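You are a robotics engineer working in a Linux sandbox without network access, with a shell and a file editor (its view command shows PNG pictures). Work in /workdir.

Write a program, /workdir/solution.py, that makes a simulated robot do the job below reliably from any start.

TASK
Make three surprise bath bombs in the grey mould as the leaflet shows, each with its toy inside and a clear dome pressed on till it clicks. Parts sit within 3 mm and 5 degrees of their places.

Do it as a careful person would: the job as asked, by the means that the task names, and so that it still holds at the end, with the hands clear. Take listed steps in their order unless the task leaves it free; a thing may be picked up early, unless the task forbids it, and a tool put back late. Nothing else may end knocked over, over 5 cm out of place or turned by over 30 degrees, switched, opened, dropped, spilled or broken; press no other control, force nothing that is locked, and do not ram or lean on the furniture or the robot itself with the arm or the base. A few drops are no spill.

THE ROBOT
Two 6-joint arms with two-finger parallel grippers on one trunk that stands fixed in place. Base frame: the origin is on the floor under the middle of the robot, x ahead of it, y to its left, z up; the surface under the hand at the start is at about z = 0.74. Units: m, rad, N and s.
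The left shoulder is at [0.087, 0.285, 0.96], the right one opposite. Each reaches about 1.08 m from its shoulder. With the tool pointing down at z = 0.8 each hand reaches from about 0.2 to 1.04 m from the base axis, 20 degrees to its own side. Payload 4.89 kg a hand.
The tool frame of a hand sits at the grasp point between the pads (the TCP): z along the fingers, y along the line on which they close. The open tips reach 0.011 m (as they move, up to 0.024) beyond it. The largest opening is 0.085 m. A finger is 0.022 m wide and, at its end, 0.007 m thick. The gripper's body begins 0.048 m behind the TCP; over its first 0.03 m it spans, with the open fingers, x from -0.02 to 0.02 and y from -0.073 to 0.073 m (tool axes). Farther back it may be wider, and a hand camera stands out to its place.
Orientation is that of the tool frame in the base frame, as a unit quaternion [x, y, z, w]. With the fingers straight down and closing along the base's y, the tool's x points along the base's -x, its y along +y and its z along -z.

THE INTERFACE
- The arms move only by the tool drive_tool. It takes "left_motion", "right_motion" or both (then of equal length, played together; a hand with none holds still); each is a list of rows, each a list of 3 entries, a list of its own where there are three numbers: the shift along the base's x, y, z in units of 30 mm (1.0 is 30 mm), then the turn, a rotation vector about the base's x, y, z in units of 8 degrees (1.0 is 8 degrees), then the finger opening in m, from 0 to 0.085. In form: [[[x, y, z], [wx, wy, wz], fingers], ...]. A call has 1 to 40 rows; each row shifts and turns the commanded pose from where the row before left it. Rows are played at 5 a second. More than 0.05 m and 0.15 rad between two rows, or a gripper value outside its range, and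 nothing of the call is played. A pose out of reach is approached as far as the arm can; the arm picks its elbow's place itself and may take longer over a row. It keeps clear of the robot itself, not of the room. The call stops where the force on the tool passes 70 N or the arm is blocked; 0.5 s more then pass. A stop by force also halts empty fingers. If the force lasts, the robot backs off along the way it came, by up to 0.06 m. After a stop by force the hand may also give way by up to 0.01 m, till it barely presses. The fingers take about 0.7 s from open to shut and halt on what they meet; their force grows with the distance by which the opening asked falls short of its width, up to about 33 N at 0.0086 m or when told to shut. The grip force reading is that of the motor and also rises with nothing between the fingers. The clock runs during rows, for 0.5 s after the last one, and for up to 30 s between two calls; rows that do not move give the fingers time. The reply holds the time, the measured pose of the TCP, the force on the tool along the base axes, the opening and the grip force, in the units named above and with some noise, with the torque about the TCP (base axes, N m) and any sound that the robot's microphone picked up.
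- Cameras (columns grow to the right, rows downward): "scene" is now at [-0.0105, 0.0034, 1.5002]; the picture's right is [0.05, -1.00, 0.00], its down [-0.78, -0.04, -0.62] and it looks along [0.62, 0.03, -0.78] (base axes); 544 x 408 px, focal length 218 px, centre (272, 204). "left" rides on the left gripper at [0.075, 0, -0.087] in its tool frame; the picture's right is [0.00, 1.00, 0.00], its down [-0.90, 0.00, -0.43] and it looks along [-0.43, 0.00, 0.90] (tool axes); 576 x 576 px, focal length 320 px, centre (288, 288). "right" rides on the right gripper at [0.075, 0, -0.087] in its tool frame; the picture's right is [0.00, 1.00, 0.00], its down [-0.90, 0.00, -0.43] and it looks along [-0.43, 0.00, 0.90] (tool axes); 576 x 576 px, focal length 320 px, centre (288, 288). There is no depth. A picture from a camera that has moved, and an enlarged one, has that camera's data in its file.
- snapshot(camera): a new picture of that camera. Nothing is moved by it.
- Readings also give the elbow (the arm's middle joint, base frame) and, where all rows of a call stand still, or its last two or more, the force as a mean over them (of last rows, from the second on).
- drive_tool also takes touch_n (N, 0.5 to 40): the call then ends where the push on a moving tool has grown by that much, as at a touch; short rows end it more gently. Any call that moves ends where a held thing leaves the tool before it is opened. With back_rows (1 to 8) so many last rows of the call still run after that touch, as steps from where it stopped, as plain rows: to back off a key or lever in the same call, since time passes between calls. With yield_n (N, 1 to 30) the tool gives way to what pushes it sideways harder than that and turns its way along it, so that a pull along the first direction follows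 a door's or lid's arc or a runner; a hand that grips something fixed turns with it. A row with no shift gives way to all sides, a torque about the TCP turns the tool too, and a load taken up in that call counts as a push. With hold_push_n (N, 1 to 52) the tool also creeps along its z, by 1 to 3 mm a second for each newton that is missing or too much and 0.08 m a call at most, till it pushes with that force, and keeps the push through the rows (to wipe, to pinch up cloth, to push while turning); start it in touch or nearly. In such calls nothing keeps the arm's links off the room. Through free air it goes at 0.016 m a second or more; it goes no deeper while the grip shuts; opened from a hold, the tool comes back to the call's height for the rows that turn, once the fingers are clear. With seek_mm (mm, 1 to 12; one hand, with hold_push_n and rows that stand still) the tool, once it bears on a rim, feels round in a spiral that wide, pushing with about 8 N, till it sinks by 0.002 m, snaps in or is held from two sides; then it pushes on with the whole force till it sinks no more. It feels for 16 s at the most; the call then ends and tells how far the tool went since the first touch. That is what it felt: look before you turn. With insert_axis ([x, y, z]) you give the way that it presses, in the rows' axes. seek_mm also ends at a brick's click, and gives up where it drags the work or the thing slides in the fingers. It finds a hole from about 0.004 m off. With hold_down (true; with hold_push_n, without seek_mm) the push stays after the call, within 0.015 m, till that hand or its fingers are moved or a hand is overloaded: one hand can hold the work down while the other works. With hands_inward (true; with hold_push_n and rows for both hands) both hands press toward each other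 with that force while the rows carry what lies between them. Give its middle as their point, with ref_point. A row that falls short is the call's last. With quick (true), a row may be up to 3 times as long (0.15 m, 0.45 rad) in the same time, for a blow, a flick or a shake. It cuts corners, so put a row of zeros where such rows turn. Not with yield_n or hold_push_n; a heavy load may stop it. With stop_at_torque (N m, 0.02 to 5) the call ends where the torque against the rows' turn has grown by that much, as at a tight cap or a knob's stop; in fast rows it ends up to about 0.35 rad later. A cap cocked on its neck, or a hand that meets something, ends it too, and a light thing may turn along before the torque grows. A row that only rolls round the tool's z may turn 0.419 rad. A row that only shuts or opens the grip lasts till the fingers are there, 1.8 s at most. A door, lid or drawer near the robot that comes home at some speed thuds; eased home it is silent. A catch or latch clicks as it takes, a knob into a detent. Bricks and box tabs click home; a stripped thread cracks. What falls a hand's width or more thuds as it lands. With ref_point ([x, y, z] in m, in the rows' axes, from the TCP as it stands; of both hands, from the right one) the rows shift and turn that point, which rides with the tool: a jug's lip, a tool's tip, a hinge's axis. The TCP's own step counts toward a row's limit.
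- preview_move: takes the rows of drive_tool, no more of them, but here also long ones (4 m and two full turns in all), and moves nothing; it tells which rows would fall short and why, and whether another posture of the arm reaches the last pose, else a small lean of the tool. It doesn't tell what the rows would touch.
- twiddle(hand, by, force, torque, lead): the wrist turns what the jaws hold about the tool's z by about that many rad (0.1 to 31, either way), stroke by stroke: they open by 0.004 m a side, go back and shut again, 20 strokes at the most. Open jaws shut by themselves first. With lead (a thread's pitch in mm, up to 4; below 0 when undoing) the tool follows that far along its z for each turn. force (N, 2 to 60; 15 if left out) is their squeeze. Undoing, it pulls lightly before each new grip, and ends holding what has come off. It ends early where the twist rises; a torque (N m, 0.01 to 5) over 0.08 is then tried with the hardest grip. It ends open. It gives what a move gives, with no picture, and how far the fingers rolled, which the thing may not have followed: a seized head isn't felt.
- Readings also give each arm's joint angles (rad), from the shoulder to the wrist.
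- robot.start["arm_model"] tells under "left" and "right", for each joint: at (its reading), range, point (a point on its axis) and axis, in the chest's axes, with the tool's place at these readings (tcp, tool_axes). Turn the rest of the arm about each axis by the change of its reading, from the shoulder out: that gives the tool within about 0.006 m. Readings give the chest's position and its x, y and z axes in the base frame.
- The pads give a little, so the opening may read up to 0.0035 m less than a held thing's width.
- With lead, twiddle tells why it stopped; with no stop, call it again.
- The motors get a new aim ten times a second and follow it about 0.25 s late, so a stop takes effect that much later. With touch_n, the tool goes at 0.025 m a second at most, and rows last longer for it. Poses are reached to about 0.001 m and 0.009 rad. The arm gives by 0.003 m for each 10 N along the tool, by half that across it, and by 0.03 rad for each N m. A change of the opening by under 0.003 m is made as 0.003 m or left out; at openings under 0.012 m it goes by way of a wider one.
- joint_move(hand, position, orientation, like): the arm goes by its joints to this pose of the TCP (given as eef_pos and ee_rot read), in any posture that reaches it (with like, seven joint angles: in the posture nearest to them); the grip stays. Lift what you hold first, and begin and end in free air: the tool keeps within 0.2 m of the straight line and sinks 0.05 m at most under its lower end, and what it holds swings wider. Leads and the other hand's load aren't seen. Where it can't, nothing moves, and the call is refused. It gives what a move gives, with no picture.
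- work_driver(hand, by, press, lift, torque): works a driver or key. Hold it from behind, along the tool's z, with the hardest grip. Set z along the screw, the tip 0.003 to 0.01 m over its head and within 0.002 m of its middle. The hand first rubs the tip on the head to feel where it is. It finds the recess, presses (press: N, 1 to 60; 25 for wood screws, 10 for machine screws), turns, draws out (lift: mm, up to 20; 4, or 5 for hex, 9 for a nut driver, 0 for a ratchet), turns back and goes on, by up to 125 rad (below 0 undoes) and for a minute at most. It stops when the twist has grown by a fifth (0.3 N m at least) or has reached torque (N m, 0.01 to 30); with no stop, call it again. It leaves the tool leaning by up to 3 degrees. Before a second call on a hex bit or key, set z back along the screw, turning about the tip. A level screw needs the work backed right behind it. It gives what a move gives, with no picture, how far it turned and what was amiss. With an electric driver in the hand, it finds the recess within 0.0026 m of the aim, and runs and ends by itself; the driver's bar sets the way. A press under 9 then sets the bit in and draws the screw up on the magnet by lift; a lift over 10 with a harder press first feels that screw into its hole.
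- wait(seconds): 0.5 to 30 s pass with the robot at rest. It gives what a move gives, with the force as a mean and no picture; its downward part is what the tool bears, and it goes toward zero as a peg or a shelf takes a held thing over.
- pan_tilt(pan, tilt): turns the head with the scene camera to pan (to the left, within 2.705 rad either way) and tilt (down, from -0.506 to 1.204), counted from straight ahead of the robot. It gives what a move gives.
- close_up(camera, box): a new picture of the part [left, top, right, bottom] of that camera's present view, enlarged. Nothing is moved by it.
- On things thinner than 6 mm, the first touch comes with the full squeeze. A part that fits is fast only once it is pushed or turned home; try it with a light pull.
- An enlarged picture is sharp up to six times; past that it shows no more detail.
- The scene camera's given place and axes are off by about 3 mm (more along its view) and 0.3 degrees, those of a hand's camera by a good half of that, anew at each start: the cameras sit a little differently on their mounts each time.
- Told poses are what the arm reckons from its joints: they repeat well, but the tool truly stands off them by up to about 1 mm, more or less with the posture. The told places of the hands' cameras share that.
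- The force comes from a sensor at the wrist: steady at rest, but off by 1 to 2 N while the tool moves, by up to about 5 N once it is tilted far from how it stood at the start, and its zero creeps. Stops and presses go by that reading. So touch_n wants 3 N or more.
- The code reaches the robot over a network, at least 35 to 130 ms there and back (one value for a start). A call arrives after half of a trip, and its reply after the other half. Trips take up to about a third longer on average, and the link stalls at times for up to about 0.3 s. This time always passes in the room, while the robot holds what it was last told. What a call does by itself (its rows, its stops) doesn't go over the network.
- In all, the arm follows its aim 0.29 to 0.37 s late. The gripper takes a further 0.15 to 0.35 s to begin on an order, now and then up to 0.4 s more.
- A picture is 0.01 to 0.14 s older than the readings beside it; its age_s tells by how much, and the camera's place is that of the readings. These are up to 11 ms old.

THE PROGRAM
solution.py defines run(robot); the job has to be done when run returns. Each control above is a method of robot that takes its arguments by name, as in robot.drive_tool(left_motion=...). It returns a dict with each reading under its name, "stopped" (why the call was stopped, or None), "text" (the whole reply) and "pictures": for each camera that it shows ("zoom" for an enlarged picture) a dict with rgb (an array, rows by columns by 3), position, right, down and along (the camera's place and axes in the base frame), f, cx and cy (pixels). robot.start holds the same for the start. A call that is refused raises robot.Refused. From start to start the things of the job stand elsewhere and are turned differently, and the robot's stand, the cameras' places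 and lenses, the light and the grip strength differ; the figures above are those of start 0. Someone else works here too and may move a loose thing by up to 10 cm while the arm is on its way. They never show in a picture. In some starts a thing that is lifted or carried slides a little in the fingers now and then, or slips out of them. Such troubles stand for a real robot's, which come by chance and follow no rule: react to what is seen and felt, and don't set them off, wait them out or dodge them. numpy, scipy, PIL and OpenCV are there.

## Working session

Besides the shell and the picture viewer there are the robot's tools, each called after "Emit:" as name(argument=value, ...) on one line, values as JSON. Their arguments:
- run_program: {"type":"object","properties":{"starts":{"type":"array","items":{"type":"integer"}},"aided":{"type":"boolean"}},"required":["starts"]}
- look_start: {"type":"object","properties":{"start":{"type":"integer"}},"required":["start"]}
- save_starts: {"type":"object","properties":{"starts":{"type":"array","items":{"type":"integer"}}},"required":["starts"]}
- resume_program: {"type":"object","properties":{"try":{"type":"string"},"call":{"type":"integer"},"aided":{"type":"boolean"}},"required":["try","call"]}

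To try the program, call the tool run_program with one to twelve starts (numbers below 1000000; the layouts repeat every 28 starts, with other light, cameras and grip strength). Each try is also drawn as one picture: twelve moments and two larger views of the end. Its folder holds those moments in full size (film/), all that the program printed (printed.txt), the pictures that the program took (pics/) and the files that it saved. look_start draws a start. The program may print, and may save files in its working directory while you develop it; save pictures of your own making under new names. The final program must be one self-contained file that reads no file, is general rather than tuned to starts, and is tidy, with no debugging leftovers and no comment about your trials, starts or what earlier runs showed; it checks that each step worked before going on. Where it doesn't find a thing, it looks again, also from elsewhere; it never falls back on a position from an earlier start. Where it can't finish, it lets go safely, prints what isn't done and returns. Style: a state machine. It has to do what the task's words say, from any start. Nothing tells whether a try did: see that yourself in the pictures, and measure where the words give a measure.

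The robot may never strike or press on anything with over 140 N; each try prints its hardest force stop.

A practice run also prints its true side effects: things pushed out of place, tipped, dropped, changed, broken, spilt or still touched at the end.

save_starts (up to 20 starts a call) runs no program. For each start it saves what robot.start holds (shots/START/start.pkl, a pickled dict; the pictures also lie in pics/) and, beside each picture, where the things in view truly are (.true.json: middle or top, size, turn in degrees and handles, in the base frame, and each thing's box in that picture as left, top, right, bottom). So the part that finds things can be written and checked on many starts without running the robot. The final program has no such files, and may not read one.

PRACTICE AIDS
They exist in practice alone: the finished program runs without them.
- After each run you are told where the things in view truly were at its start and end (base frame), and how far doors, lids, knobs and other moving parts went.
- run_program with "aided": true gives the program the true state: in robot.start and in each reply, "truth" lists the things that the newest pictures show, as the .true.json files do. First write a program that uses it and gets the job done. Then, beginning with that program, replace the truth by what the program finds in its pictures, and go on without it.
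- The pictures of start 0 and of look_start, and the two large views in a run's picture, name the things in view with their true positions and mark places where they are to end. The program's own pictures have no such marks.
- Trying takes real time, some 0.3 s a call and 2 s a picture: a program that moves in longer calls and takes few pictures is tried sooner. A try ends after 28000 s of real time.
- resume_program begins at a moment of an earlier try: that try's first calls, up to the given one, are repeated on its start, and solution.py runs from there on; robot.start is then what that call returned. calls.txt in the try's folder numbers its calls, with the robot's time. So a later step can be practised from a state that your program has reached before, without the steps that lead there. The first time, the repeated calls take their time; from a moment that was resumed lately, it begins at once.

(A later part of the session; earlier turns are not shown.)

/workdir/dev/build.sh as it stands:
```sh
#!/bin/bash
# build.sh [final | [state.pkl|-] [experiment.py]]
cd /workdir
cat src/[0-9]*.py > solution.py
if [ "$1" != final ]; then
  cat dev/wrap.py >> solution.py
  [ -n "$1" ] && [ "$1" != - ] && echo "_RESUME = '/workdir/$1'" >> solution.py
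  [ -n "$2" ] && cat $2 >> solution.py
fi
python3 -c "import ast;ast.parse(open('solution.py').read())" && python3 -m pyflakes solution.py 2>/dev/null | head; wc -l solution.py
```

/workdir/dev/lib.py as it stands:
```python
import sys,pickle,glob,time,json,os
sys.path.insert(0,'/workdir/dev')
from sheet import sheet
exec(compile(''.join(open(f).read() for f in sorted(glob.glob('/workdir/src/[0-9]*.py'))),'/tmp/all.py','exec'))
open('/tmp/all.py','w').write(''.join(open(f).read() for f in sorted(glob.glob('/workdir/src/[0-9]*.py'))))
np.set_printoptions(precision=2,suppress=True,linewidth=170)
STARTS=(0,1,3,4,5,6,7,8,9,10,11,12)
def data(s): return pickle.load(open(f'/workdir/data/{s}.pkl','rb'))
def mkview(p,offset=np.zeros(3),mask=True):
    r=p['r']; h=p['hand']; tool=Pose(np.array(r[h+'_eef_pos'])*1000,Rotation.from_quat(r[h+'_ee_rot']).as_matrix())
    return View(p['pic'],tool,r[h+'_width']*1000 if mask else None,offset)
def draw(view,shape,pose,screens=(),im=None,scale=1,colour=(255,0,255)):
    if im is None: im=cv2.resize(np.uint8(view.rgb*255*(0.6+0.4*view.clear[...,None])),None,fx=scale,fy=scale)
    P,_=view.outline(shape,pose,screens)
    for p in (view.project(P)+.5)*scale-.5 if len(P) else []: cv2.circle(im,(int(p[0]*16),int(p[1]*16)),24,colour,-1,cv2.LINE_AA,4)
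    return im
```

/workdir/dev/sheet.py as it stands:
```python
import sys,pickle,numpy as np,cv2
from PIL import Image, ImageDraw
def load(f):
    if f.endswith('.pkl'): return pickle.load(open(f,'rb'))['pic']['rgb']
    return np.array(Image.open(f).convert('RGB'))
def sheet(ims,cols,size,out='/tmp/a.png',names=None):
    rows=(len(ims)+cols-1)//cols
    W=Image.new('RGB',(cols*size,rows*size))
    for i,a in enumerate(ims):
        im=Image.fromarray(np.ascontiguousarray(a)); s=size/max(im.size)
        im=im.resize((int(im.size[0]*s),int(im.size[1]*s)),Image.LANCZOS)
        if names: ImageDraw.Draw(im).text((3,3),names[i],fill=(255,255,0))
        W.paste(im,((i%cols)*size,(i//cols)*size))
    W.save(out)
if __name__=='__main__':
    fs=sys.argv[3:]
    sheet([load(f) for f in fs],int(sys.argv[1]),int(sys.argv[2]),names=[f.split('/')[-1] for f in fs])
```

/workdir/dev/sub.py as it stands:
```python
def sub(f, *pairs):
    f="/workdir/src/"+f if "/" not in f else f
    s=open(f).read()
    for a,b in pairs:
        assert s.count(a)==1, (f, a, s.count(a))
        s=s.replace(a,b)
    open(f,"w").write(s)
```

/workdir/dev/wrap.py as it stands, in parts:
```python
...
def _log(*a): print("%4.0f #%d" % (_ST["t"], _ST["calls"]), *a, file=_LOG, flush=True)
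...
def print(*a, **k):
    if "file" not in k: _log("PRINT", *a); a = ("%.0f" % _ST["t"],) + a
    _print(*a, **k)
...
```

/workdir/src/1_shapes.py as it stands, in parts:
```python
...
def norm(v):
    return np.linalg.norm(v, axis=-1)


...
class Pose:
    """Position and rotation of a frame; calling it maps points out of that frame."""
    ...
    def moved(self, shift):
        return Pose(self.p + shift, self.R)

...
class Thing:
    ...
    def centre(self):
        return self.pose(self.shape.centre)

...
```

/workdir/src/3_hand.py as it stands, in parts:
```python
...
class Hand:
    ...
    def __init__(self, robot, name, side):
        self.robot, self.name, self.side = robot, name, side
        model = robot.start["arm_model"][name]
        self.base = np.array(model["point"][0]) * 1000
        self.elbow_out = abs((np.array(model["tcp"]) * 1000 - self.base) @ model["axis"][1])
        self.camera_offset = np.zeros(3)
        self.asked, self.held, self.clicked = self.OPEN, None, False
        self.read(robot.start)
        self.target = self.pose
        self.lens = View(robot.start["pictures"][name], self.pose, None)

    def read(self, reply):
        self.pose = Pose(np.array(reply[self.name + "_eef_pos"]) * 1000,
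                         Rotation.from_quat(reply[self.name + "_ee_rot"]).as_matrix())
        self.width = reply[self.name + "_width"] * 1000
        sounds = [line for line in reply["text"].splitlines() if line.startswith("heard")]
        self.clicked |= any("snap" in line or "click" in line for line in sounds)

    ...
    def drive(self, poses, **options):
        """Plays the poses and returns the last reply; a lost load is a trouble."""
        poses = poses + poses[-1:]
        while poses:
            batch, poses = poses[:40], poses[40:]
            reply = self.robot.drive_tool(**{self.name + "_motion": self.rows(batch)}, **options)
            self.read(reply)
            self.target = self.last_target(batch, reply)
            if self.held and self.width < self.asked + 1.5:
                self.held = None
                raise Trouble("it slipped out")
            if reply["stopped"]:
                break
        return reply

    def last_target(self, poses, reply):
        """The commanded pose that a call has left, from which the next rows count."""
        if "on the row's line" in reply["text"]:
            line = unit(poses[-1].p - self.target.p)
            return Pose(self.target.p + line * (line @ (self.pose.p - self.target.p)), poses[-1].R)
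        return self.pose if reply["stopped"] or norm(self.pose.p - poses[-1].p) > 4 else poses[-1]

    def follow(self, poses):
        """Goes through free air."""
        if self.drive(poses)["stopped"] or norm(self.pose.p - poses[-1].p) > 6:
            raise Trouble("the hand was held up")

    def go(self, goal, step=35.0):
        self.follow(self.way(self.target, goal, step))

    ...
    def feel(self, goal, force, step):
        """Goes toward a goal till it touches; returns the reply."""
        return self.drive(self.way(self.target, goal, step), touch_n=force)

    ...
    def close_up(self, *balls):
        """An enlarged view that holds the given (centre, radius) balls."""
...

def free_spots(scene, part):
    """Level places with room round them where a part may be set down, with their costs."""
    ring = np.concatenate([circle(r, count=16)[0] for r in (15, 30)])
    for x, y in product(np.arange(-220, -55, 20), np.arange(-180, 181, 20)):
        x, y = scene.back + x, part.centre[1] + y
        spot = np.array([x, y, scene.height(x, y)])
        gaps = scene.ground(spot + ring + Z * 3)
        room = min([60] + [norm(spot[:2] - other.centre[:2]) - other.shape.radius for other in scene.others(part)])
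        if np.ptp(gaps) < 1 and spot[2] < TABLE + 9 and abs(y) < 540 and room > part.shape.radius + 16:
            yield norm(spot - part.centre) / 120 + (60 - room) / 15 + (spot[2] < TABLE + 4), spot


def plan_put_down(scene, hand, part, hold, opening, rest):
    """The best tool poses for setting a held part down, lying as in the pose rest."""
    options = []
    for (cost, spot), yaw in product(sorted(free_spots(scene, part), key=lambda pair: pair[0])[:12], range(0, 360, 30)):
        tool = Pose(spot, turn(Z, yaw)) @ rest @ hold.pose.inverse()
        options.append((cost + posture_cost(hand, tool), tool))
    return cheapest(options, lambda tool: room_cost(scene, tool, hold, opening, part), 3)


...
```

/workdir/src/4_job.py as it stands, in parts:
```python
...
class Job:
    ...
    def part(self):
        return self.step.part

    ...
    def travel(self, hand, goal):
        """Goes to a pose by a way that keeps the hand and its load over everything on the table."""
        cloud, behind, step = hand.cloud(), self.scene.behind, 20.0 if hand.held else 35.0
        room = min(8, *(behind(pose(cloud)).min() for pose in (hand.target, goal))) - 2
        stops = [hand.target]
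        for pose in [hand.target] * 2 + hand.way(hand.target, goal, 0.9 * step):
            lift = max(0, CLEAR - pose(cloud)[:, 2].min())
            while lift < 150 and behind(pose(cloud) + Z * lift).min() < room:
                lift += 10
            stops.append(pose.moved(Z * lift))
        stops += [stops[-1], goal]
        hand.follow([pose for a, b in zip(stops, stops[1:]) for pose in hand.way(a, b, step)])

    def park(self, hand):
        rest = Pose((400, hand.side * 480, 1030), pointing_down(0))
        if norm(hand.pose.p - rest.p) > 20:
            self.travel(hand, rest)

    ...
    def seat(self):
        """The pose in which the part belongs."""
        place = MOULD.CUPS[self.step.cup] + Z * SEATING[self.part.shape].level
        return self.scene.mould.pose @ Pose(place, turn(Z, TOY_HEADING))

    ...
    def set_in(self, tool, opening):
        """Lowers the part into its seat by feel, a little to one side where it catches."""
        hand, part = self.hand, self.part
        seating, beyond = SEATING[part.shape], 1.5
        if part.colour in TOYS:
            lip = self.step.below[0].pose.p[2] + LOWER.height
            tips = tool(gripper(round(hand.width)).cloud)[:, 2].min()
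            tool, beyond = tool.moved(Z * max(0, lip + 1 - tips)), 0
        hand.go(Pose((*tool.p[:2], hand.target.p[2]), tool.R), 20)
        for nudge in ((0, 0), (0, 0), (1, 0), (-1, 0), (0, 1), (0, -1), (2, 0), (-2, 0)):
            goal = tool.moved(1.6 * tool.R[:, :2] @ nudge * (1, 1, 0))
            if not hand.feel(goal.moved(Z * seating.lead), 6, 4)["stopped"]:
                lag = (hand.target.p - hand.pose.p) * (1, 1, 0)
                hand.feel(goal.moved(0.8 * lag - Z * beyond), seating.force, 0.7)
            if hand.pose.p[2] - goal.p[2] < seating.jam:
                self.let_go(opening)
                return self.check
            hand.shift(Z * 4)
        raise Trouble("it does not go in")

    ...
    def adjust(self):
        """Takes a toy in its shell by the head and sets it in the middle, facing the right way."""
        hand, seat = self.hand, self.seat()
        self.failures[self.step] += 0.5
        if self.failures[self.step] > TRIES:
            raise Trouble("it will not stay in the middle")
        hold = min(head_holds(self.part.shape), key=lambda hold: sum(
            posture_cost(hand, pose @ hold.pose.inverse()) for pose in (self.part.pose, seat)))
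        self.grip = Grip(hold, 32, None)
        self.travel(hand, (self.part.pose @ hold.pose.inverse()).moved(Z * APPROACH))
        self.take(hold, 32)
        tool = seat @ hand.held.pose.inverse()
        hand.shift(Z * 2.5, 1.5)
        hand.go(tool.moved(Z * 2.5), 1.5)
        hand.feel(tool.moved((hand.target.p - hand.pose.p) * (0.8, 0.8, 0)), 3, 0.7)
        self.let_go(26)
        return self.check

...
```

View /tmp/a.png

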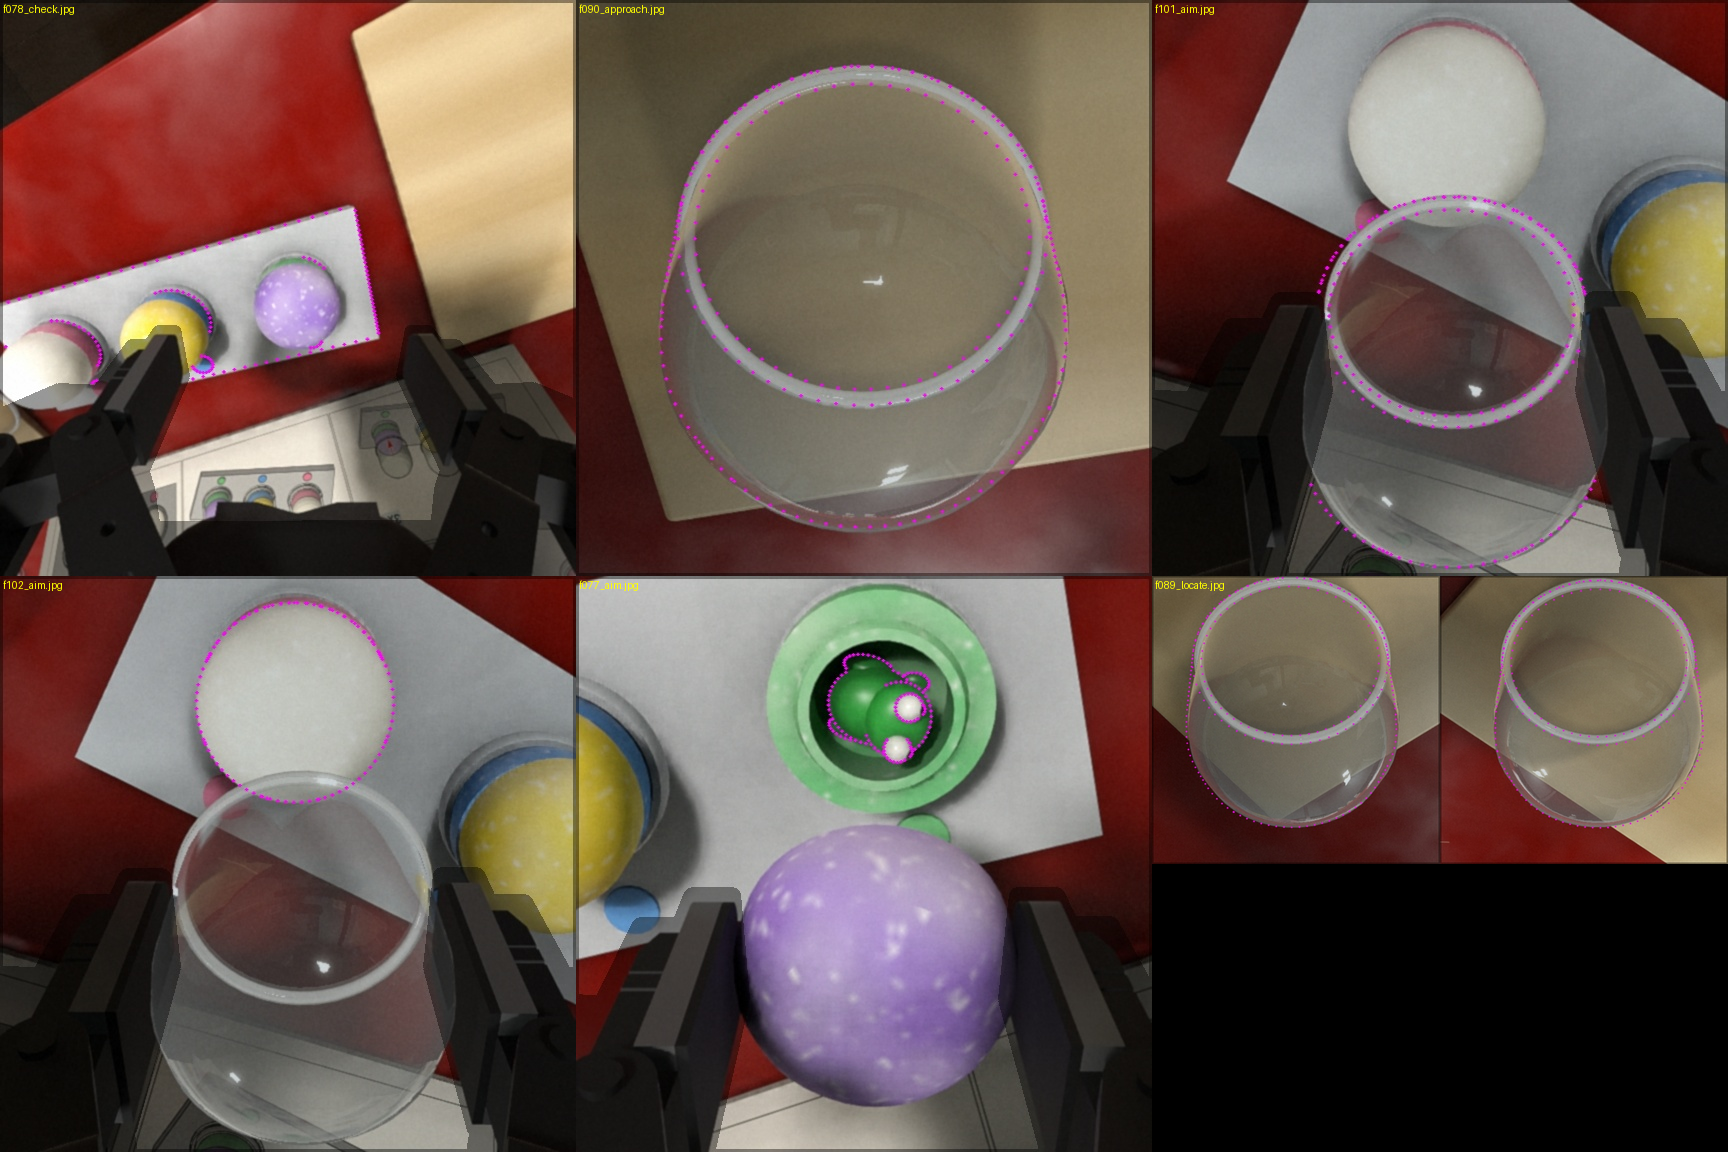

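```bash
cd /workdir; sed -n '/^def run/,$p' runs/006_start7/solution.py | tail -22; tail -12 runs/006_start7/printed.txt | cut -c1-250; ls runs/018_start7/state*
```

```text
                d.go(h,[c[0],c[1],foot+z+tip(.02)],w=0.036,step=0.02)
                d.go(h,w=0.008,rest=2); out.append((z,d.r[h+'_width']))
                d.go(h,w=0.036,rest=1)
            d.go(h,[c[0],c[1],0.83])
            tr=robot.snapshot(camera=h)['truth']
            print(nm,turn,yaw,out,brief(tr,nm))
            t=[x for x in tr if nm in x['name']][0]; c=np.array(t['centre'])
    k=cups[1]
    c=np.array(d.find('mould dome')[0]['centre'])
    d.go(h,[c[0],c[1],0.87],down(),w=0.075)
    d.go(h,[c[0],c[1],0.747+0.012+tip(.054)],step=0.02)
    d.go(h,w=0.045,rest=2); d.show(h,'grip'); 
    d.go(h,d.p[h]+[0,0,0.07]); 
    d.go(h,[k[0],k[1],d.p[h][2]]); 
    d.go(h,[k[0],k[1],0.80],step=0.02)
    d.go(h,[k[0],k[1],0.77],step=0.002,touch_n=4); d.show(h,'set'); 
    print(brief(robot.snapshot(camera=h)['truth'],'mould'))
    for i in range(14):
        d.go(h,d.p[h]-[0,0,0.0015],rest=2); d.show(h,'push')
        if abs(d.r[h+'_contact_force'][2])>35: break
    d.go(h,w=0.07,rest=2); d.go(h,d.p[h]+[0,0,0.07]); d.snap(h,'dome_done',[192,192,384,384])
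    print(brief(robot.snapshot(camera=h)['truth'],'mould'))
push t 247.6 pos [0.6681, -0.052, 0.7838] F [-3.2, -1.4, 13.5] T [-0.05, 0.08, 0.01] w 0.0556 gf 34.7 []
push t 248.8 pos [0.6682, -0.0519, 0.7838] F [-3.6, -1.6, 15.8] T [-0.09, 0.15, 0.0] w 0.0556 gf 34.9 []
push t 250.1 pos [0.6683, -0.0519, 0.7837] F [-5.0, -2.4, 19.8] T [-0.06, 0.15, 0.0] w 0.0556 gf 34.9 []
push t 251.4 pos [0.6674, -0.0524, 0.7828] F [-6.8, -3.6, 20.4] T [-0.05, 0.14, -0.01] w 0.0556 gf 34.6 ['heard: snap']
push t 252.7 pos [0.6675, -0.0524, 0.7827] F [-6.0, -3.4, 24.2] T [-0.04, 0.17, 0.01] w 0.0556 gf 34.9 []
push t 253.9 pos [0.6675, -0.0524, 0.7826] F [-6.6, -3.4, 26.3] T [-0.06, 0.11, 0.05] w 0.0556 gf 34.8 []
push t 255.2 pos [0.6678, -0.0523, 0.7818] F [-6.8, -3.5, 26.7] T [-0.04, 0.03, 0.08] w 0.0556 gf 33.9 []
push t 256.4 pos [0.6684, -0.0521, 0.7801] F [-6.1, -3.0, 27.3] T [-0.12, 0.08, 0.08] w 0.0553 gf 33.4 []
push t 257.7 pos [0.6686, -0.0522, 0.7791] F [-3.8, -3.3, 27.7] T [-0.07, 0.09, 0.06] w 0.0547 gf 33.1 []
push t 258.9 pos [0.6688, -0.0522, 0.7779] F [-4.5, -3.8, 28.6] T [-0.06, 0.08, 0.09] w 0.0547 gf 32.9 []
push t 260.2 pos [0.6688, -0.0522, 0.7779] F [-5.6, -4.5, 31.8] T [-0.04, 0.13, 0.09] w 0.0547 gf 32.4 []
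three cup mould [0.673, -0.052, 0.749] y82 t0; mould dome [0.667, -0.051, 0.777] y-43 t0; mould dome [0.672, -0.341, 0.773] y-51 t0
runs/018_start7/state_124.pkl
runs/018_start7/state_163.pkl
runs/018_start7/state_188.pkl
runs/018_start7/state_214.pkl
runs/018_start7/state_23.pkl
runs/018_start7/state_251.pkl
runs/018_start7/state_289.pkl
runs/018_start7/state_326.pkl
runs/018_start7/state_48.pkl
runs/018_start7/state_73.pkl
runs/018_start7/state_98.pkl
```

```bash
cd /workdir; python3 - <<'EOF'
import sys,re; sys.path.insert(0,'dev')
from sub import sub
s=open('src/3_hand.py').read()
a=s.index('    def last_target('); b=s.index('    def follow(')
s=s[:a]+s[b:]
s=s.replace('''            self.target = self.last_target(batch, reply)\n''','').replace('''        self.target = self.pose\n''','').replace('self.target','self.pose')
open('src/3_hand.py','w').write(s)
sub('4_job.py',('''                lag = (hand.target.p - hand.pose.p) * (1, 1, 0)
                hand.feel(goal.moved(0.8 * lag - Z * beyond), seating.force, 0.7)''','''                hand.feel(goal.moved(-Z * beyond), seating.force, 0.7)'''),
('hand.feel(tool.moved((hand.target.p - hand.pose.p) * (0.8, 0.8, 0)), 3, 0.7)','hand.feel(tool, 3, 0.7)'))
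s=open('src/4_job.py').read().replace('hand.target','hand.pose'); open('src/4_job.py','w').write(s)
sub('3_hand.py',('def free_spots(scene, part):','def free_spots(scene, part, near):'),('part.centre[1] + y','near[1] + y'),('norm(spot - part.centre) / 120','norm(spot - near) / 120'),
 ('sorted(free_spots(scene, part), key=lambda pair: pair[0])[:12], range(0, 360, 30)):','spots[:12], range(0, 360, 30)):'),
 ('''    options = []
    for (cost, spot), yaw''','''    options, spots = [], sorted(free_spots(scene, part, hand.pose.p), key=lambda pair: pair[0])
    for (cost, spot), yaw'''))
EOF
grep -n "target" src/*.py
cat > dev/e4.py <<'EOF'

def _EXP(job):
    np.set_printoptions(precision=2)
    s = job.next_step
    box = {}
    job.set_in = lambda tool, opening: box.update(tool=tool)
    while s: s = s()
    hand, tool = job.hand, box["tool"]
    _log("goal", tool.p, "held", hand.held.pose.p, "seat by mould", job.seat().p)
    hand.go(Pose((*tool.p[:2], hand.pose.p[2]), tool.R), 20); hand.feel(tool.moved(Z * 10), 6, 4)
    for dy in (-1.6, -0.8, 0, 0.8, 1.6):
        for dx in (-1.6, -0.8, 0, 0.8, 1.6):
            g = tool.moved((dx, dy, 0))
            hand.go(g.moved(Z * 9)); a = hand.pose.p - tool.p
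            r = hand.feel(g.moved(Z * 2.5), 5, 0.7)
            _log("POKE", dx, dy, a, hand.pose.p - tool.p, r["right_contact_force"], hand.width)
            hand.go(Pose((*hand.pose.p[:2], tool.p[2] + 9), tool.R))
    v = hand.close_up((job.seat()(Z * 20), 45)); _log([(t["name"], t["centre"]) for t in _ST["truth"]], hand.pose.p)
EOF
dev/build.sh runs/018_start7/state_326.pkl dev/e4.py
```

```text
1619 solution.py
```

Emit:
resume_program(try="018_start7", call=326, aided=true)

```text
start 7: the program crashed; ended at 597 s after 0 calls; force stops 0; side effects: none; picture: runs/019_start7/film.png
truly, at the start (base frame, m): three cup mould middle [0.673, -0.053, 0.749], turned 82.0 degrees; lower shell middle [0.576, 0.15, 0.761], turned -103.0 degrees; tiny toy duck middle [0.587, -0.361, 0.758], turned 134.0 degrees; upper shell middle [0.683, 0.22, 0.759], turned -19.0 degrees; lower shell middle [0.625, 0.32, 0.761], turned -90.0 degrees; tiny toy fish middle [0.603, -0.308, 0.758], turned 10.0 degrees; upper shell middle [0.715, 0.15, 0.759], turned -90.0 degrees; lower shell middle [0.592, 0.232, 0.761], turned 167.0 degrees; tiny toy frog middle [0.561, -0.284, 0.758], turned 114.0 degrees; upper shell middle [0.727, 0.306, 0.759], turned -144.0 degrees; mould dome middle [0.676, -0.243, 0.773], turned -39.0 degrees; mould dome middle [0.672, -0.341, 0.773], turned -51.0 degrees; mould dome middle [0.707, -0.444, 0.773], turned -171.0 degrees; shell board middle [0.67, 0.235, 0.744], turned -90.0 degrees; kitchen scale tare button middle [0.817, 0.34, 0.759], slid to -0.0 (shut 0.0, open 0.002); kitchen scale middle [0.903, 0.395, 0.749], turned -90.0 degrees
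truly, at the end (base frame, m): three cup mould middle [0.673, -0.053, 0.749], turned 82.0 degrees; lower shell middle [0.654, -0.13, 0.761], turned -127.0 degrees; upper shell middle [0.655, -0.131, 0.783], turned -42.0 degrees; lower shell middle [0.666, -0.052, 0.761], turned -113.0 degrees; upper shell middle [0.666, -0.051, 0.783], turned -99.0 degrees; lower shell middle [0.678, 0.027, 0.761], turned 142.0 degrees; upper shell middle [0.678, 0.028, 0.783], turned -174.0 degrees; mould dome middle [0.676, -0.243, 0.773], turned -39.0 degrees; mould dome middle [0.672, -0.341, 0.773], turned -51.0 degrees; mould dome middle [0.707, -0.444, 0.773], turned -171.0 degrees; shell board middle [0.67, 0.235, 0.744], turned -90.0 degrees; leaflet middle [0.882, -0.06, 0.873], turned -90.0 degrees; fizzer board middle [0.72, 0.202, 0.554], turned -90.0 degrees; kitchen scale tare button middle [0.817, 0.34, 0.759], slid to -0.0 (shut 0.0, open 0.002); toy and dome board middle [0.656, -0.354, 0.744], turned -92.0 degrees; kitchen scale middle [0.903, 0.395, 0.749], turned -90.0 degrees
truly, parts that move: kitchen scale tare button slides from 0 (shut) to 2 (open) mm: -0 at the start, -0 to -0 on the way, -0 at the end
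Traceback (most recent call last):
  File "solution.py", line 1599, in run
    (_EXP or Job.run)(job); _print("real %.0f s" % (time.time() - t0))
    ~~~~~~~~~~~~~~~~~^^^^^
  File "solution.py", line 1608, in _EXP
    while s: s = s()
                 ~^^
  File "solution.py", line 1566, in g
    if name == "next_step": _dump(self)
                            ~~~~~^^^^^^
  File "solution.py", line 1588, in _dump
    with open("state_%d.pkl" % _ST["calls"], "wb") as f: _P(f).dump((job, _ST["calls"], _ST["t"]))
                                                         ~~~~~~~~~~^^^^^^^^^^^^^^^^^^^^^^^^^^^^^^^
AttributeError: Can't get local object '_EXP.<locals>.<lambda>'
```

```bash
cd /workdir; d=$(ls -d runs/019*); grep -v "   drive" $d/log.txt | cut -c1-400
```

```text
(no output)
```

```bash
cd /workdir; sed -i 's/    job.set_in = lambda tool, opening: box.update(tool=tool)/    Job.set_in = lambda self, tool, opening: box.update(tool=tool)/' dev/e4.py; grep -n "set_in" dev/e4.py; dev/build.sh runs/018_start7/state_326.pkl dev/e4.py; ls runs | tail -3
```

```text
6:    Job.set_in = lambda self, tool, opening: box.update(tool=tool)
1619 solution.py
017_start7
018_start7
019_start7
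```

Emit:
resume_program(try="018_start7", call=326, aided=true)

```text
start 7: the program ran to its end; ended at 752 s after 95 calls; force stops 0; side effects: bomb dome2 is still touched; picture: runs/020_start7/film.png
truly, at the start (base frame, m): three cup mould middle [0.673, -0.053, 0.749], turned 82.0 degrees; lower shell middle [0.576, 0.15, 0.761], turned -103.0 degrees; tiny toy duck middle [0.587, -0.361, 0.758], turned 134.0 degrees; upper shell middle [0.683, 0.22, 0.759], turned -19.0 degrees; lower shell middle [0.625, 0.32, 0.761], turned -90.0 degrees; tiny toy fish middle [0.603, -0.308, 0.758], turned 10.0 degrees; upper shell middle [0.715, 0.15, 0.759], turned -90.0 degrees; lower shell middle [0.592, 0.232, 0.761], turned 167.0 degrees; tiny toy frog middle [0.561, -0.284, 0.758], turned 114.0 degrees; upper shell middle [0.727, 0.306, 0.759], turned -144.0 degrees; mould dome middle [0.676, -0.243, 0.773], turned -39.0 degrees; mould dome middle [0.672, -0.341, 0.773], turned -51.0 degrees; mould dome middle [0.707, -0.444, 0.773], turned -171.0 degrees; shell board middle [0.67, 0.235, 0.744], turned -90.0 degrees; kitchen scale tare button middle [0.817, 0.34, 0.759], slid to -0.0 (shut 0.0, open 0.002); kitchen scale middle [0.903, 0.395, 0.749], turned -90.0 degrees
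truly, at the end (base frame, m): three cup mould middle [0.673, -0.052, 0.749], turned 82.0 degrees; lower shell middle [0.654, -0.131, 0.761], turned -133.0 degrees; upper shell middle [0.655, -0.131, 0.783], turned -44.0 degrees; lower shell middle [0.667, -0.052, 0.761], turned -113.0 degrees; upper shell middle [0.666, -0.051, 0.783], turned -99.0 degrees; lower shell middle [0.678, 0.027, 0.761], turned 142.0 degrees; upper shell middle [0.678, 0.028, 0.783], turned -174.0 degrees; mould dome middle [0.676, -0.243, 0.773], turned -39.0 degrees; mould dome middle [0.672, -0.341, 0.773], turned -51.0 degrees; mould dome middle [0.656, -0.129, 0.786], turned -134.0 degrees; toy and dome board middle [0.656, -0.354, 0.744], turned -92.0 degrees; leaflet middle [0.882, -0.06, 0.873], turned -90.0 degrees; strip and cover board middle [0.72, -0.322, 0.558], turned -90.0 degrees; shell board middle [0.67, 0.235, 0.744], turned -90.0 degrees; measuring jug middle [0.865, -0.475, 0.812], turned -90.0 degrees; fizzer board middle [0.72, 0.202, 0.554], turned -90.0 degrees
truly, parts that move: kitchen scale tare button slides from 0 (shut) to 2 (open) mm: -0 at the start, -0 to -0 on the way, -0 at the end
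real 123 s
```

```bash
cd /workdir; d=runs/$(ls runs | tail -1); echo $d; grep -v "   drive" $d/log.txt | cut -c1-400
```

```text
runs/020_start7
 602 #327 LOCATE dome for the pink cup w 85.2
 610 #331    fit f001 Round [ 705.04 -444.08  748.99] t0.4 y-0.4 s0.93 err [-1.87 -0.21  1.49] true t0 y-171.0
 610 #331 APPROACH dome for the pink cup w 85.2
 614 #335    fit f002 Round [ 705.55 -443.95  747.55] t0.0 y-0.4 s0.78 err [-1.45  0.06  0.05] true t0 y-171.0
 614 #335 GRASP dome for the pink cup w 85.2
 614 #335    tool [ 705.55 -443.94  779.47] lean 0 roll -1 open 69 width 55 room 0.0 
 626 #340 AIM dome for the pink cup w 53.2
 631 #342    fit f003 Mould [671.14 -53.4  740.01] t0.0 y81.5 s0.88 err [-1.86 -0.4  -0.24] true t0 y82.0
 631 #343    fit f004 Round [ 680.03 -117.51  813.54] t1.4 y36.5 s0.56 err [-1.04 -0.13  1.03] true t0 y-134.0
 631 #343    fit f005 Round [ 676.57 -117.98  813.16] t19.5 y36.4 s0.39 err [ 3.69  2.66 -0.81] true t0 y-134.0
 631 #343    fit f006 Round [ 683.22 -117.22  810.53] t16.0 y36.3 s0.51 err [-4.45 -1.42 -2.96] true t0 y-134.0
 631 #343    fit f007 Round [ 681.6  -118.37  812.12] t0.6 y35.7 s0.55 err [ 0.4  -0.21 -0.38] true t0 y-134.0
 631 #343    fit f008 Round [ 681.11 -118.24  810.21] t13.0 y36.3 s0.39 err [ 5.39  1.96 -2.94] true t0 y-134.0
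 631 #343    fit f009 Round [ 684.22 -116.48  807.54] t17.9 y37.0 s0.45 err [-3.77 -2.03 -6.19] true t0 y-134.0
 631 #343    fit f010 Round [ 684.03 -116.97  809.33] t1.6 y36.8 s0.52 err [ 3.71  0.75 -3.18] true t0 y-134.0
 631 #343    fit f011 Round [ 679.02 -118.61  810.14] t17.9 y36.6 s0.36 err [ 5.4   1.98 -3.58] true t0 y-134.0
 631 #343    fit f012 Round [ 685.44 -116.29  804.69] t22.5 y36.8 s0.40 err [-4.6  -1.97 -9.75] true t0 y-134.0
 631 #343    fit f013 Round [ 680.34 -117.53  813.01] t1.2 y36.7 s0.58 err [-0.77 -0.04  0.51] true t0 y-134.0
 631 #343    fit f014 Round [ 653.32 -131.08  771.51] t0.0 y51.5 s0.79 err [-1.68 -0.08  0.51] true t0 y-42.0
 631 #343 goal [ 653.3  -131.72  783.02] held [-0.71  1.04 31.49] seat by mould [ 653.45 -131.65  751.51]
 641 #347 POKE -1.6 -1.6 [-1.8  -1.58  9.38] [-1.7  -1.48  6.18] [0.5, -0.1, 0.8] 55.9
 646 #350 POKE -0.8 -1.6 [-0.   -1.48  8.88] [-1.   -1.68  6.28] [0.0, -0.6, 0.7] 55.9
 650 #353 POKE 0 -1.6 [-0.   -1.58  8.78] [-0.   -1.58  5.98] [0.2, 0.0, 0.5] 55.9
 654 #356 POKE 0.8 -1.6 [ 0.6  -1.58  8.88] [ 1.8  -1.48  6.18] [0.1, -0.5, 0.5] 55.9
 659 #359 POKE 1.6 -1.6 [ 1.4  -1.58  8.58] [ 1.3  -1.58  5.88] [0.4, -0.5, 0.5] 55.9
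 663 #362 POKE -1.6 -0.8 [-1.5  -1.68  9.18] [-1.4  -0.48  6.18] [0.2, 0.1, 1.0] 55.9
 668 #365 POKE -0.8 -0.8 [-0.6  -1.78  8.58] [-0.5  -0.38  5.98] [0.3, -0.5, 0.6] 55.9
 672 #368 POKE 0 -0.8 [-0.4  -1.38  8.88] [-0.4  -0.38  6.08] [0.3, -0.4, 0.7] 55.9
 676 #371 POKE 0.8 -0.8 [ 0.4  -1.48  8.68] [ 0.5  -0.58  5.98] [0.4, -0.2, 0.1] 55.9
 681 #374 POKE 1.6 -0.8 [ 1.7  -0.48  8.98] [ 1.3  -0.58  6.18] [0.5, -0.4, 0.4] 55.9
 685 #377 POKE -1.6 0 [-0.6  -0.38  8.58] [-1.6  -0.28  6.08] [0.6, -0.1, 0.8] 55.9
 690 #380 POKE -0.8 0 [-0.5  -0.38  8.98] [-0.8  -0.38  6.18] [0.5, -0.1, 0.7] 55.9
 694 #383 POKE 0 0 [ 0.1  -0.38  8.68] [-0.1  -0.48  6.08] [0.4, 0.0, -0.3] 55.9
 699 #386 POKE 0.8 0 [ 0.9  -0.58  8.98] [0.7  0.32 3.28] [0.3, -0.7, -0.3] 55.9
 704 #389 POKE 1.6 0 [1.7  0.22 9.38] [ 1.5  -0.38  5.78] [-0.5, -0.1, 0.5] 55.9
 708 #392 POKE -1.6 0.8 [-0.9   0.92  9.78] [-1.9   1.02  5.88] [0.5, -0.8, 0.7] 55.9
 713 #395 POKE -0.8 0.8 [-0.5   0.82  8.78] [-0.6   1.32  5.68] [0.5, -0.1, 0.2] 55.9
 718 #398 POKE 0 0.8 [0.2  1.12 8.68] [-0.1   1.02  2.68] [0.8, -0.3, -0.2] 55.9
 722 #401 POKE 0.8 0.8 [0.8  0.82 8.68] [0.7  0.72 2.68] [0.6, 0.3, 0.0] 55.9
 728 #404 POKE 1.6 0.8 [1.4  0.72 9.58] [1.7  0.72 2.78] [0.5, -0.1, -0.1] 55.9
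 732 #407 POKE -1.6 1.6 [-1.1   1.82  8.88] [-1.2   1.52  5.98] [0.5, 0.0, 0.5] 55.9
 737 #410 POKE -0.8 1.6 [-1.4   1.72  8.98] [-0.2   1.62  5.78] [0.5, 0.3, 0.4] 55.9
 742 #413 POKE 0 1.6 [-0.3   1.82  8.88] [-0.4   1.62  5.68] [0.7, 0.2, 0.5] 55.9
 746 #416 POKE 0.8 1.6 [1.6  1.62 8.58] [0.2  1.52 5.28] [0.2, -0.1, 0.4] 55.9
 751 #419 POKE 1.6 1.6 [1.3  1.62 8.58] [1.5  1.72 2.88] [0.4, -0.2, -0.1] 55.9
 752 #421 [('three cup mould', [0.673, -0.052, 0.749]), ('lower shell', [0.654, -0.131, 0.761]), ('upper shell', [0.655, -0.131, 0.783]), ('lower shell', [0.667, -0.052, 0.761]), ('upper shell', [0.666, -0.051, 0.783]), ('lower shell', [0.678, 0.027, 0.761]), ('upper shell', [0.678, 0.028, 0.783]), ('mould dome', [0.676, -0.243, 0.773]), ('mould dome', [0.672, -0.341, 0.773]), ('mould dome', [0.65
```

```bash
cd /workdir; cat dev/t_pad.py; python3 - <<'EOF'
import sys; sys.path.insert(0,'dev')
from lib import *
d=data(7); print(type(d), d.keys() if hasattr(d,'keys') else len(d))
P=d['pics'] if hasattr(d,'keys') and 'pics' in d else d
for p in (P if isinstance(P,list) else []): print({k:(v if k not in('pic','r','truth') else '') for k,v in p.items()}, p['pic']['f'], np.round(p['pic']['position'],2))
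EOF
```

```text
from lib import *
OFF={};A=[]
for s in STARTS:
    D=data(s)
    for h in('left','right'):
        ps=[p for p in D['pics'] if p['tag']=='pad' and p['hand']==h]; out=[]
        for p in ps:
            o,su=camera_error(mkview(p,mask=False),p['r'][h+'_width']*1000); out.append(np.r_[o,su])
        A.append(out); OFF[s,h]=np.mean(out[:2],0)[:3]
A=np.array(A); print(A.mean(0),A.std(0),'\nmin support',A[...,3].min(0),'\ndiff std',(A[:,1]-A[:,0]).std(0),(A[:,2]-A[:,0]).std(0))
pickle.dump(OFF,open('/workdir/data/off.pkl','wb'))
<class 'dict'> dict_keys(['pics', 'things'])
{'tag': 'survey', 'hand': 'left', 'pic': '', 'thing': None, 'r': ''} 319.7 [0.5  0.3  1.17]
{'tag': 'survey', 'hand': 'right', 'pic': '', 'thing': None, 'r': ''} 319.7 [ 0.5  -0.3   1.17]
{'tag': 'near', 'hand': 'left', 'pic': '', 'thing': None, 'r': ''} 319.7 [0.63 0.24 1.05]
{'tag': 'pad', 'hand': 'left', 'pic': '', 'thing': None, 'r': ''} 319.7 [0.52 0.24 0.94]
{'tag': 'pad', 'hand': 'left', 'pic': '', 'thing': None, 'r': ''} 319.7 [0.52 0.24 0.94]
{'tag': 'pad', 'hand': 'left', 'pic': '', 'thing': None, 'r': ''} 319.7 [0.52 0.24 0.94]
{'tag': 'mould', 'hand': 'left', 'pic': '', 'thing': {'name': 'three cup mould', 'centre': [0.673, -0.053, 0.749], 'size': [0.25, 0.092, 0.018], 'yaw': 82.0, 'tilt': 0, 'foot_top_z': [0.74, 0.757]}, 'r': ''} 319.7 [ 0.6  -0.05  0.98]
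{'tag': 'look', 'hand': 'left', 'pic': '', 'thing': {'name': 'lower shell', 'centre': [0.576, 0.15, 0.761], 'size': [0.048, 0.048, 0.028], 'yaw': -103.0, 'tilt': 0, 'foot_top_z': [0.747, 0.775]}, 'r': ''} 319.7 [0.53 0.09 0.95]
{'tag': 'close', 'hand': 'left', 'pic': '', 'thing': {'name': 'lower shell', 'centre': [0.576, 0.15, 0.761], 'size': [0.048, 0.048, 0.028], 'yaw': -103.0, 'tilt': 0, 'foot_top_z': [0.747, 0.775]}, 'r': ''} 1368.3 [0.53 0.09 0.95]
{'tag': 'look', 'hand': 'left', 'pic': '', 'thing': {'name': 'upper shell', 'centre': [0.683, 0.22, 0.759], 'size': [0.048, 0.048, 0.024], 'yaw': -19.0, 'tilt': 0, 'foot_top_z': [0.747, 0.771]}, 'r': ''} 319.7 [0.64 0.16 0.95]
{'tag': 'close', 'hand': 'left', 'pic': '', 'thing': {'name': 'upper shell', 'centre': [0.683, 0.22, 0.759], 'size': [0.048, 0.048, 0.024], 'yaw': -19.0, 'tilt': 0, 'foot_top_z': [0.747, 0.771]}, 'r': ''} 1390.0 [0.64 0.16 0.95]
{'tag': 'look', 'hand': 'left', 'pic': '', 'thing': {'name': 'lower shell', 'centre': [0.625, 0.32, 0.761], 'size': [0.048, 0.048, 0.028], 'yaw': -90.0, 'tilt': 0, 'foot_top_z': [0.747, 0.775]}, 'r': ''} 319.7 [0.57 0.27 0.95]
{'tag': 'close', 'hand': 'left', 'pic': '', 'thing': {'name': 'lower shell', 'centre': [0.625, 0.32, 0.761], 'size': [0.048, 0.048, 0.028], 'yaw': -90.0, 'tilt': 0, 'foot_top_z': [0.747, 0.775]}, 'r': ''} 1362.2 [0.57 0.27 0.95]
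{'tag': 'look', 'hand': 'left', 'pic': '', 'thing': {'name': 'upper shell', 'centre': [0.715, 0.15, 0.759], 'size': [0.048, 0.048, 0.024], 'yaw': -90.0, 'tilt': 0, 'foot_top_z': [0.747, 0.771]}, 'r': ''} 319.7 [0.65 0.12 0.95]
{'tag': 'close', 'hand': 'left', 'pic': '', 'thing': {'name': 'upper shell', 'centre': [0.715, 0.15, 0.759], 'size': [0.048, 0.048, 0.024], 'yaw': -90.0, 'tilt': 0, 'foot_top_z': [0.747, 0.771]}, 'r': ''} 1359.2 [0.65 0.12 0.95]
{'tag': 'look', 'hand': 'left', 'pic': '', 'thing': {'name': 'lower shell', 'centre': [0.592, 0.232, 0.761], 'size': [0.048, 0.048, 0.028], 'yaw': 167.0, 'tilt': 0, 'foot_top_z': [0.747, 0.775]}, 'r': ''} 319.7 [0.53 0.19 0.95]
{'tag': 'close', 'hand': 'left', 'pic': '', 'thing': {'name': 'lower shell', 'centre': [0.592, 0.232, 0.761], 'size': [0.048, 0.048, 0.028], 'yaw': 167.0, 'tilt': 0, 'foot_top_z': [0.747, 0.775]}, 'r': ''} 1384.8 [0.53 0.19 0.95]
{'tag': 'look', 'hand': 'left', 'pic': '', 'thing': {'name': 'upper shell', 'centre': [0.727, 0.306, 0.759], 'size': [0.048, 0.048, 0.024], 'yaw': -144.0, 'tilt': 0, 'foot_top_z': [0.747, 0.771]}, 'r': ''} 319.7 [0.67 0.37 0.95]
{'tag': 'close', 'hand': 'left', 'pic': '', 'thing': {'name': 'upper shell', 'centre': [0.727, 0.306, 0.759], 'size': [0.048, 0.048, 0.024], 'yaw': -144.0, 'tilt': 0, 'foot_top_z': [0.747, 0.771]}, 'r': ''} 1375.5 [0.67 0.37 0.95]
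{'tag': 'near', 'hand': 'right', 'pic': '', 'thing': None, 'r': ''} 319.7 [ 0.61 -0.35  1.05]
{'tag': 'pad', 'hand': 'right', 'pic': '', 'thing': None, 'r': ''} 319.7 [ 0.51 -0.35  0.94]
{'tag': 'pad', 'hand': 'right', 'pic': '', 'thing': None, 'r': ''} 319.7 [ 0.51 -0.35  0.94]
{'tag': 'pad', 'hand': 'right', 'pic': '', 'thing': None, 'r': ''} 319.7 [ 0.51 -0.35  0.94]
{'tag': 'mould', 'hand': 'right', 'pic': '', 'thing': {'name': 'three cup mould', 'centre': [0.673, -0.053, 0.749], 'size': [0.25, 0.092, 0.018], 'yaw': 82.0, 'tilt': 0, 'foot_top_z': [0.74, 0.757]}, 'r': ''} 319.7 [ 0.6  -0.05  0.98]
{'tag': 'look', 'hand': 'right', 'pic': '', 'thing': {'name': 'tiny toy duck', 'centre': [0.587, -0.361, 0.758], 'size': [0.023, 0.017, 0.021], 'yaw': 134.0, 'tilt': 0, 'foot_top_z': [0.747, 0.768]}, 'r': ''} 319.7 [ 0.51 -0.36  0.95]
{'tag': 'close', 'hand': 'right', 'pic': '', 'thing': {'name': 'tiny toy duck', 'centre': [0.587, -0.361, 0.758], 'size': [0.023, 0.017, 0.021], 'yaw': 134.0, 'tilt': 0, 'foot_top_z': [0.747, 0.768]}, 'r': ''} 2478.8 [ 0.51 -0.36  0.95]
{'tag': 'close2', 'hand': 'right', 'pic': '', 'thing': {'name': 'tiny toy duck', 'centre': [0.587, -0.361, 0.758], 'size': [0.023, 0.017, 0.021], 'yaw': 134.0, 'tilt': 0, 'foot_top_z': [0.747, 0.768]}, 'r': ''} 2575.9 [ 0.49 -0.28  0.95]
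{'tag': 'look', 'hand': 'right', 'pic': '', 'thing': {'name': 'tiny toy fish', 'centre': [0.603, -0.308, 0.758], 'size': [0.023, 0.017, 0.021], 'yaw': 10.0, 'tilt': 0, 'foot_top_z': [0.747, 0.768]}, 'r': ''} 319.7 [ 0.57 -0.24  0.95]
{'tag': 'close', 'hand': 'right', 'pic': '', 'thing': {'name': 'tiny toy fish', 'centre': [0.603, -0.308, 0.758], 'size': [0.023, 0.017, 0.021], 'yaw': 10.0, 'tilt': 0, 'foot_top_z': [0.747, 0.768]}, 'r': ''} 2442.6 [ 0.57 -0.24  0.95]
{'tag': 'close2', 'hand': 'right', 'pic': '', 'thing': {'name': 'tiny toy fish', 'centre': [0.603, -0.308, 0.758], 'size': [0.023, 0.017, 0.021], 'yaw': 10.0, 'tilt': 0, 'foot_top_z': [0.747, 0.768]}, 'r': ''} 2109.7 [ 0.55 -0.32  0.95]
{'tag': 'look', 'hand': 'right', 'pic': '', 'thing': {'name': 'tiny toy frog', 'centre': [0.561, -0.284, 0.758], 'size': [0.023, 0.017, 0.021], 'yaw': 114.0, 'tilt': 0, 'foot_top_z': [0.747, 0.768]}, 'r': ''} 319.7 [ 0.5  -0.33  0.95]
{'tag': 'close', 'hand': 'right', 'pic': '', 'thing': {'name': 'tiny toy frog', 'centre': [0.561, -0.284, 0.758], 'size': [0.023, 0.017, 0.021], 'yaw': 114.0, 'tilt': 0, 'foot_top_z': [0.747, 0.768]}, 'r': ''} 2445.9 [ 0.5  -0.33  0.95]
{'tag': 'close2', 'hand': 'right', 'pic': '', 'thing': {'name': 'tiny toy frog', 'centre': [0.561, -0.284, 0.758], 'size': [0.023, 0.017, 0.021], 'yaw': 114.0, 'tilt': 0, 'foot_top_z': [0.747, 0.768]}, 'r': ''} 2761.2 [ 0.48 -0.41  0.95]
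{'tag': 'look', 'hand': 'right', 'pic': '', 'thing': {'name': 'mould dome', 'centre': [0.676, -0.243, 0.773], 'size': [0.057, 0.057, 0.051], 'yaw': -39.0, 'tilt': 0, 'foot_top_z': [0.747, 0.798]}, 'r': ''} 319.7 [ 0.64 -0.18  0.95]
{'tag': 'close', 'hand': 'right', 'pic': '', 'thing': {'name': 'mould dome', 'centre': [0.676, -0.243, 0.773], 'size': [0.057, 0.057, 0.051], 'yaw': -39.0, 'tilt': 0, 'foot_top_z': [0.747, 0.798]}, 'r': ''} 1000.4 [ 0.64 -0.18  0.95]
{'tag': 'look', 'hand': 'right', 'pic': '', 'thing': {'name': 'mould dome', 'centre': [0.672, -0.341, 0.773], 'size': [0.057, 0.057, 0.051], 'yaw': -51.0, 'tilt': 0, 'foot_top_z': [0.747, 0.798]}, 'r': ''} 319.7 [ 0.62 -0.29  0.95]
{'tag': 'close', 'hand': 'right', 'pic': '', 'thing': {'name': 'mould dome', 'centre': [0.672, -0.341, 0.773], 'size': [0.057, 0.057, 0.051], 'yaw': -51.0, 'tilt': 0, 'foot_top_z': [0.747, 0.798]}, 'r': ''} 1002.0 [ 0.62 -0.29  0.95]
{'tag': 'look', 'hand': 'right', 'pic': '', 'thing': {'name': 'mould dome', 'centre': [0.707, -0.444, 0.773], 'size': [0.057, 0.057, 0.051], 'yaw': -171.0, 'tilt': 0, 'foot_top_z': [0.747, 0.798]}, 'r': ''} 319.7 [ 0.65 -0.39  0.95]
{'tag': 'close', 'hand': 'right', 'pic': '', 'thing': {'name': 'mould dome', 'centre': [0.707, -0.444, 0.773], 'size': [0.057, 0.057, 0.051], 'yaw': -171.0, 'tilt': 0, 'foot_top_z': [0.747, 0.798]}, 'r': ''} 984.9 [ 0.65 -0.39  0.95]
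```

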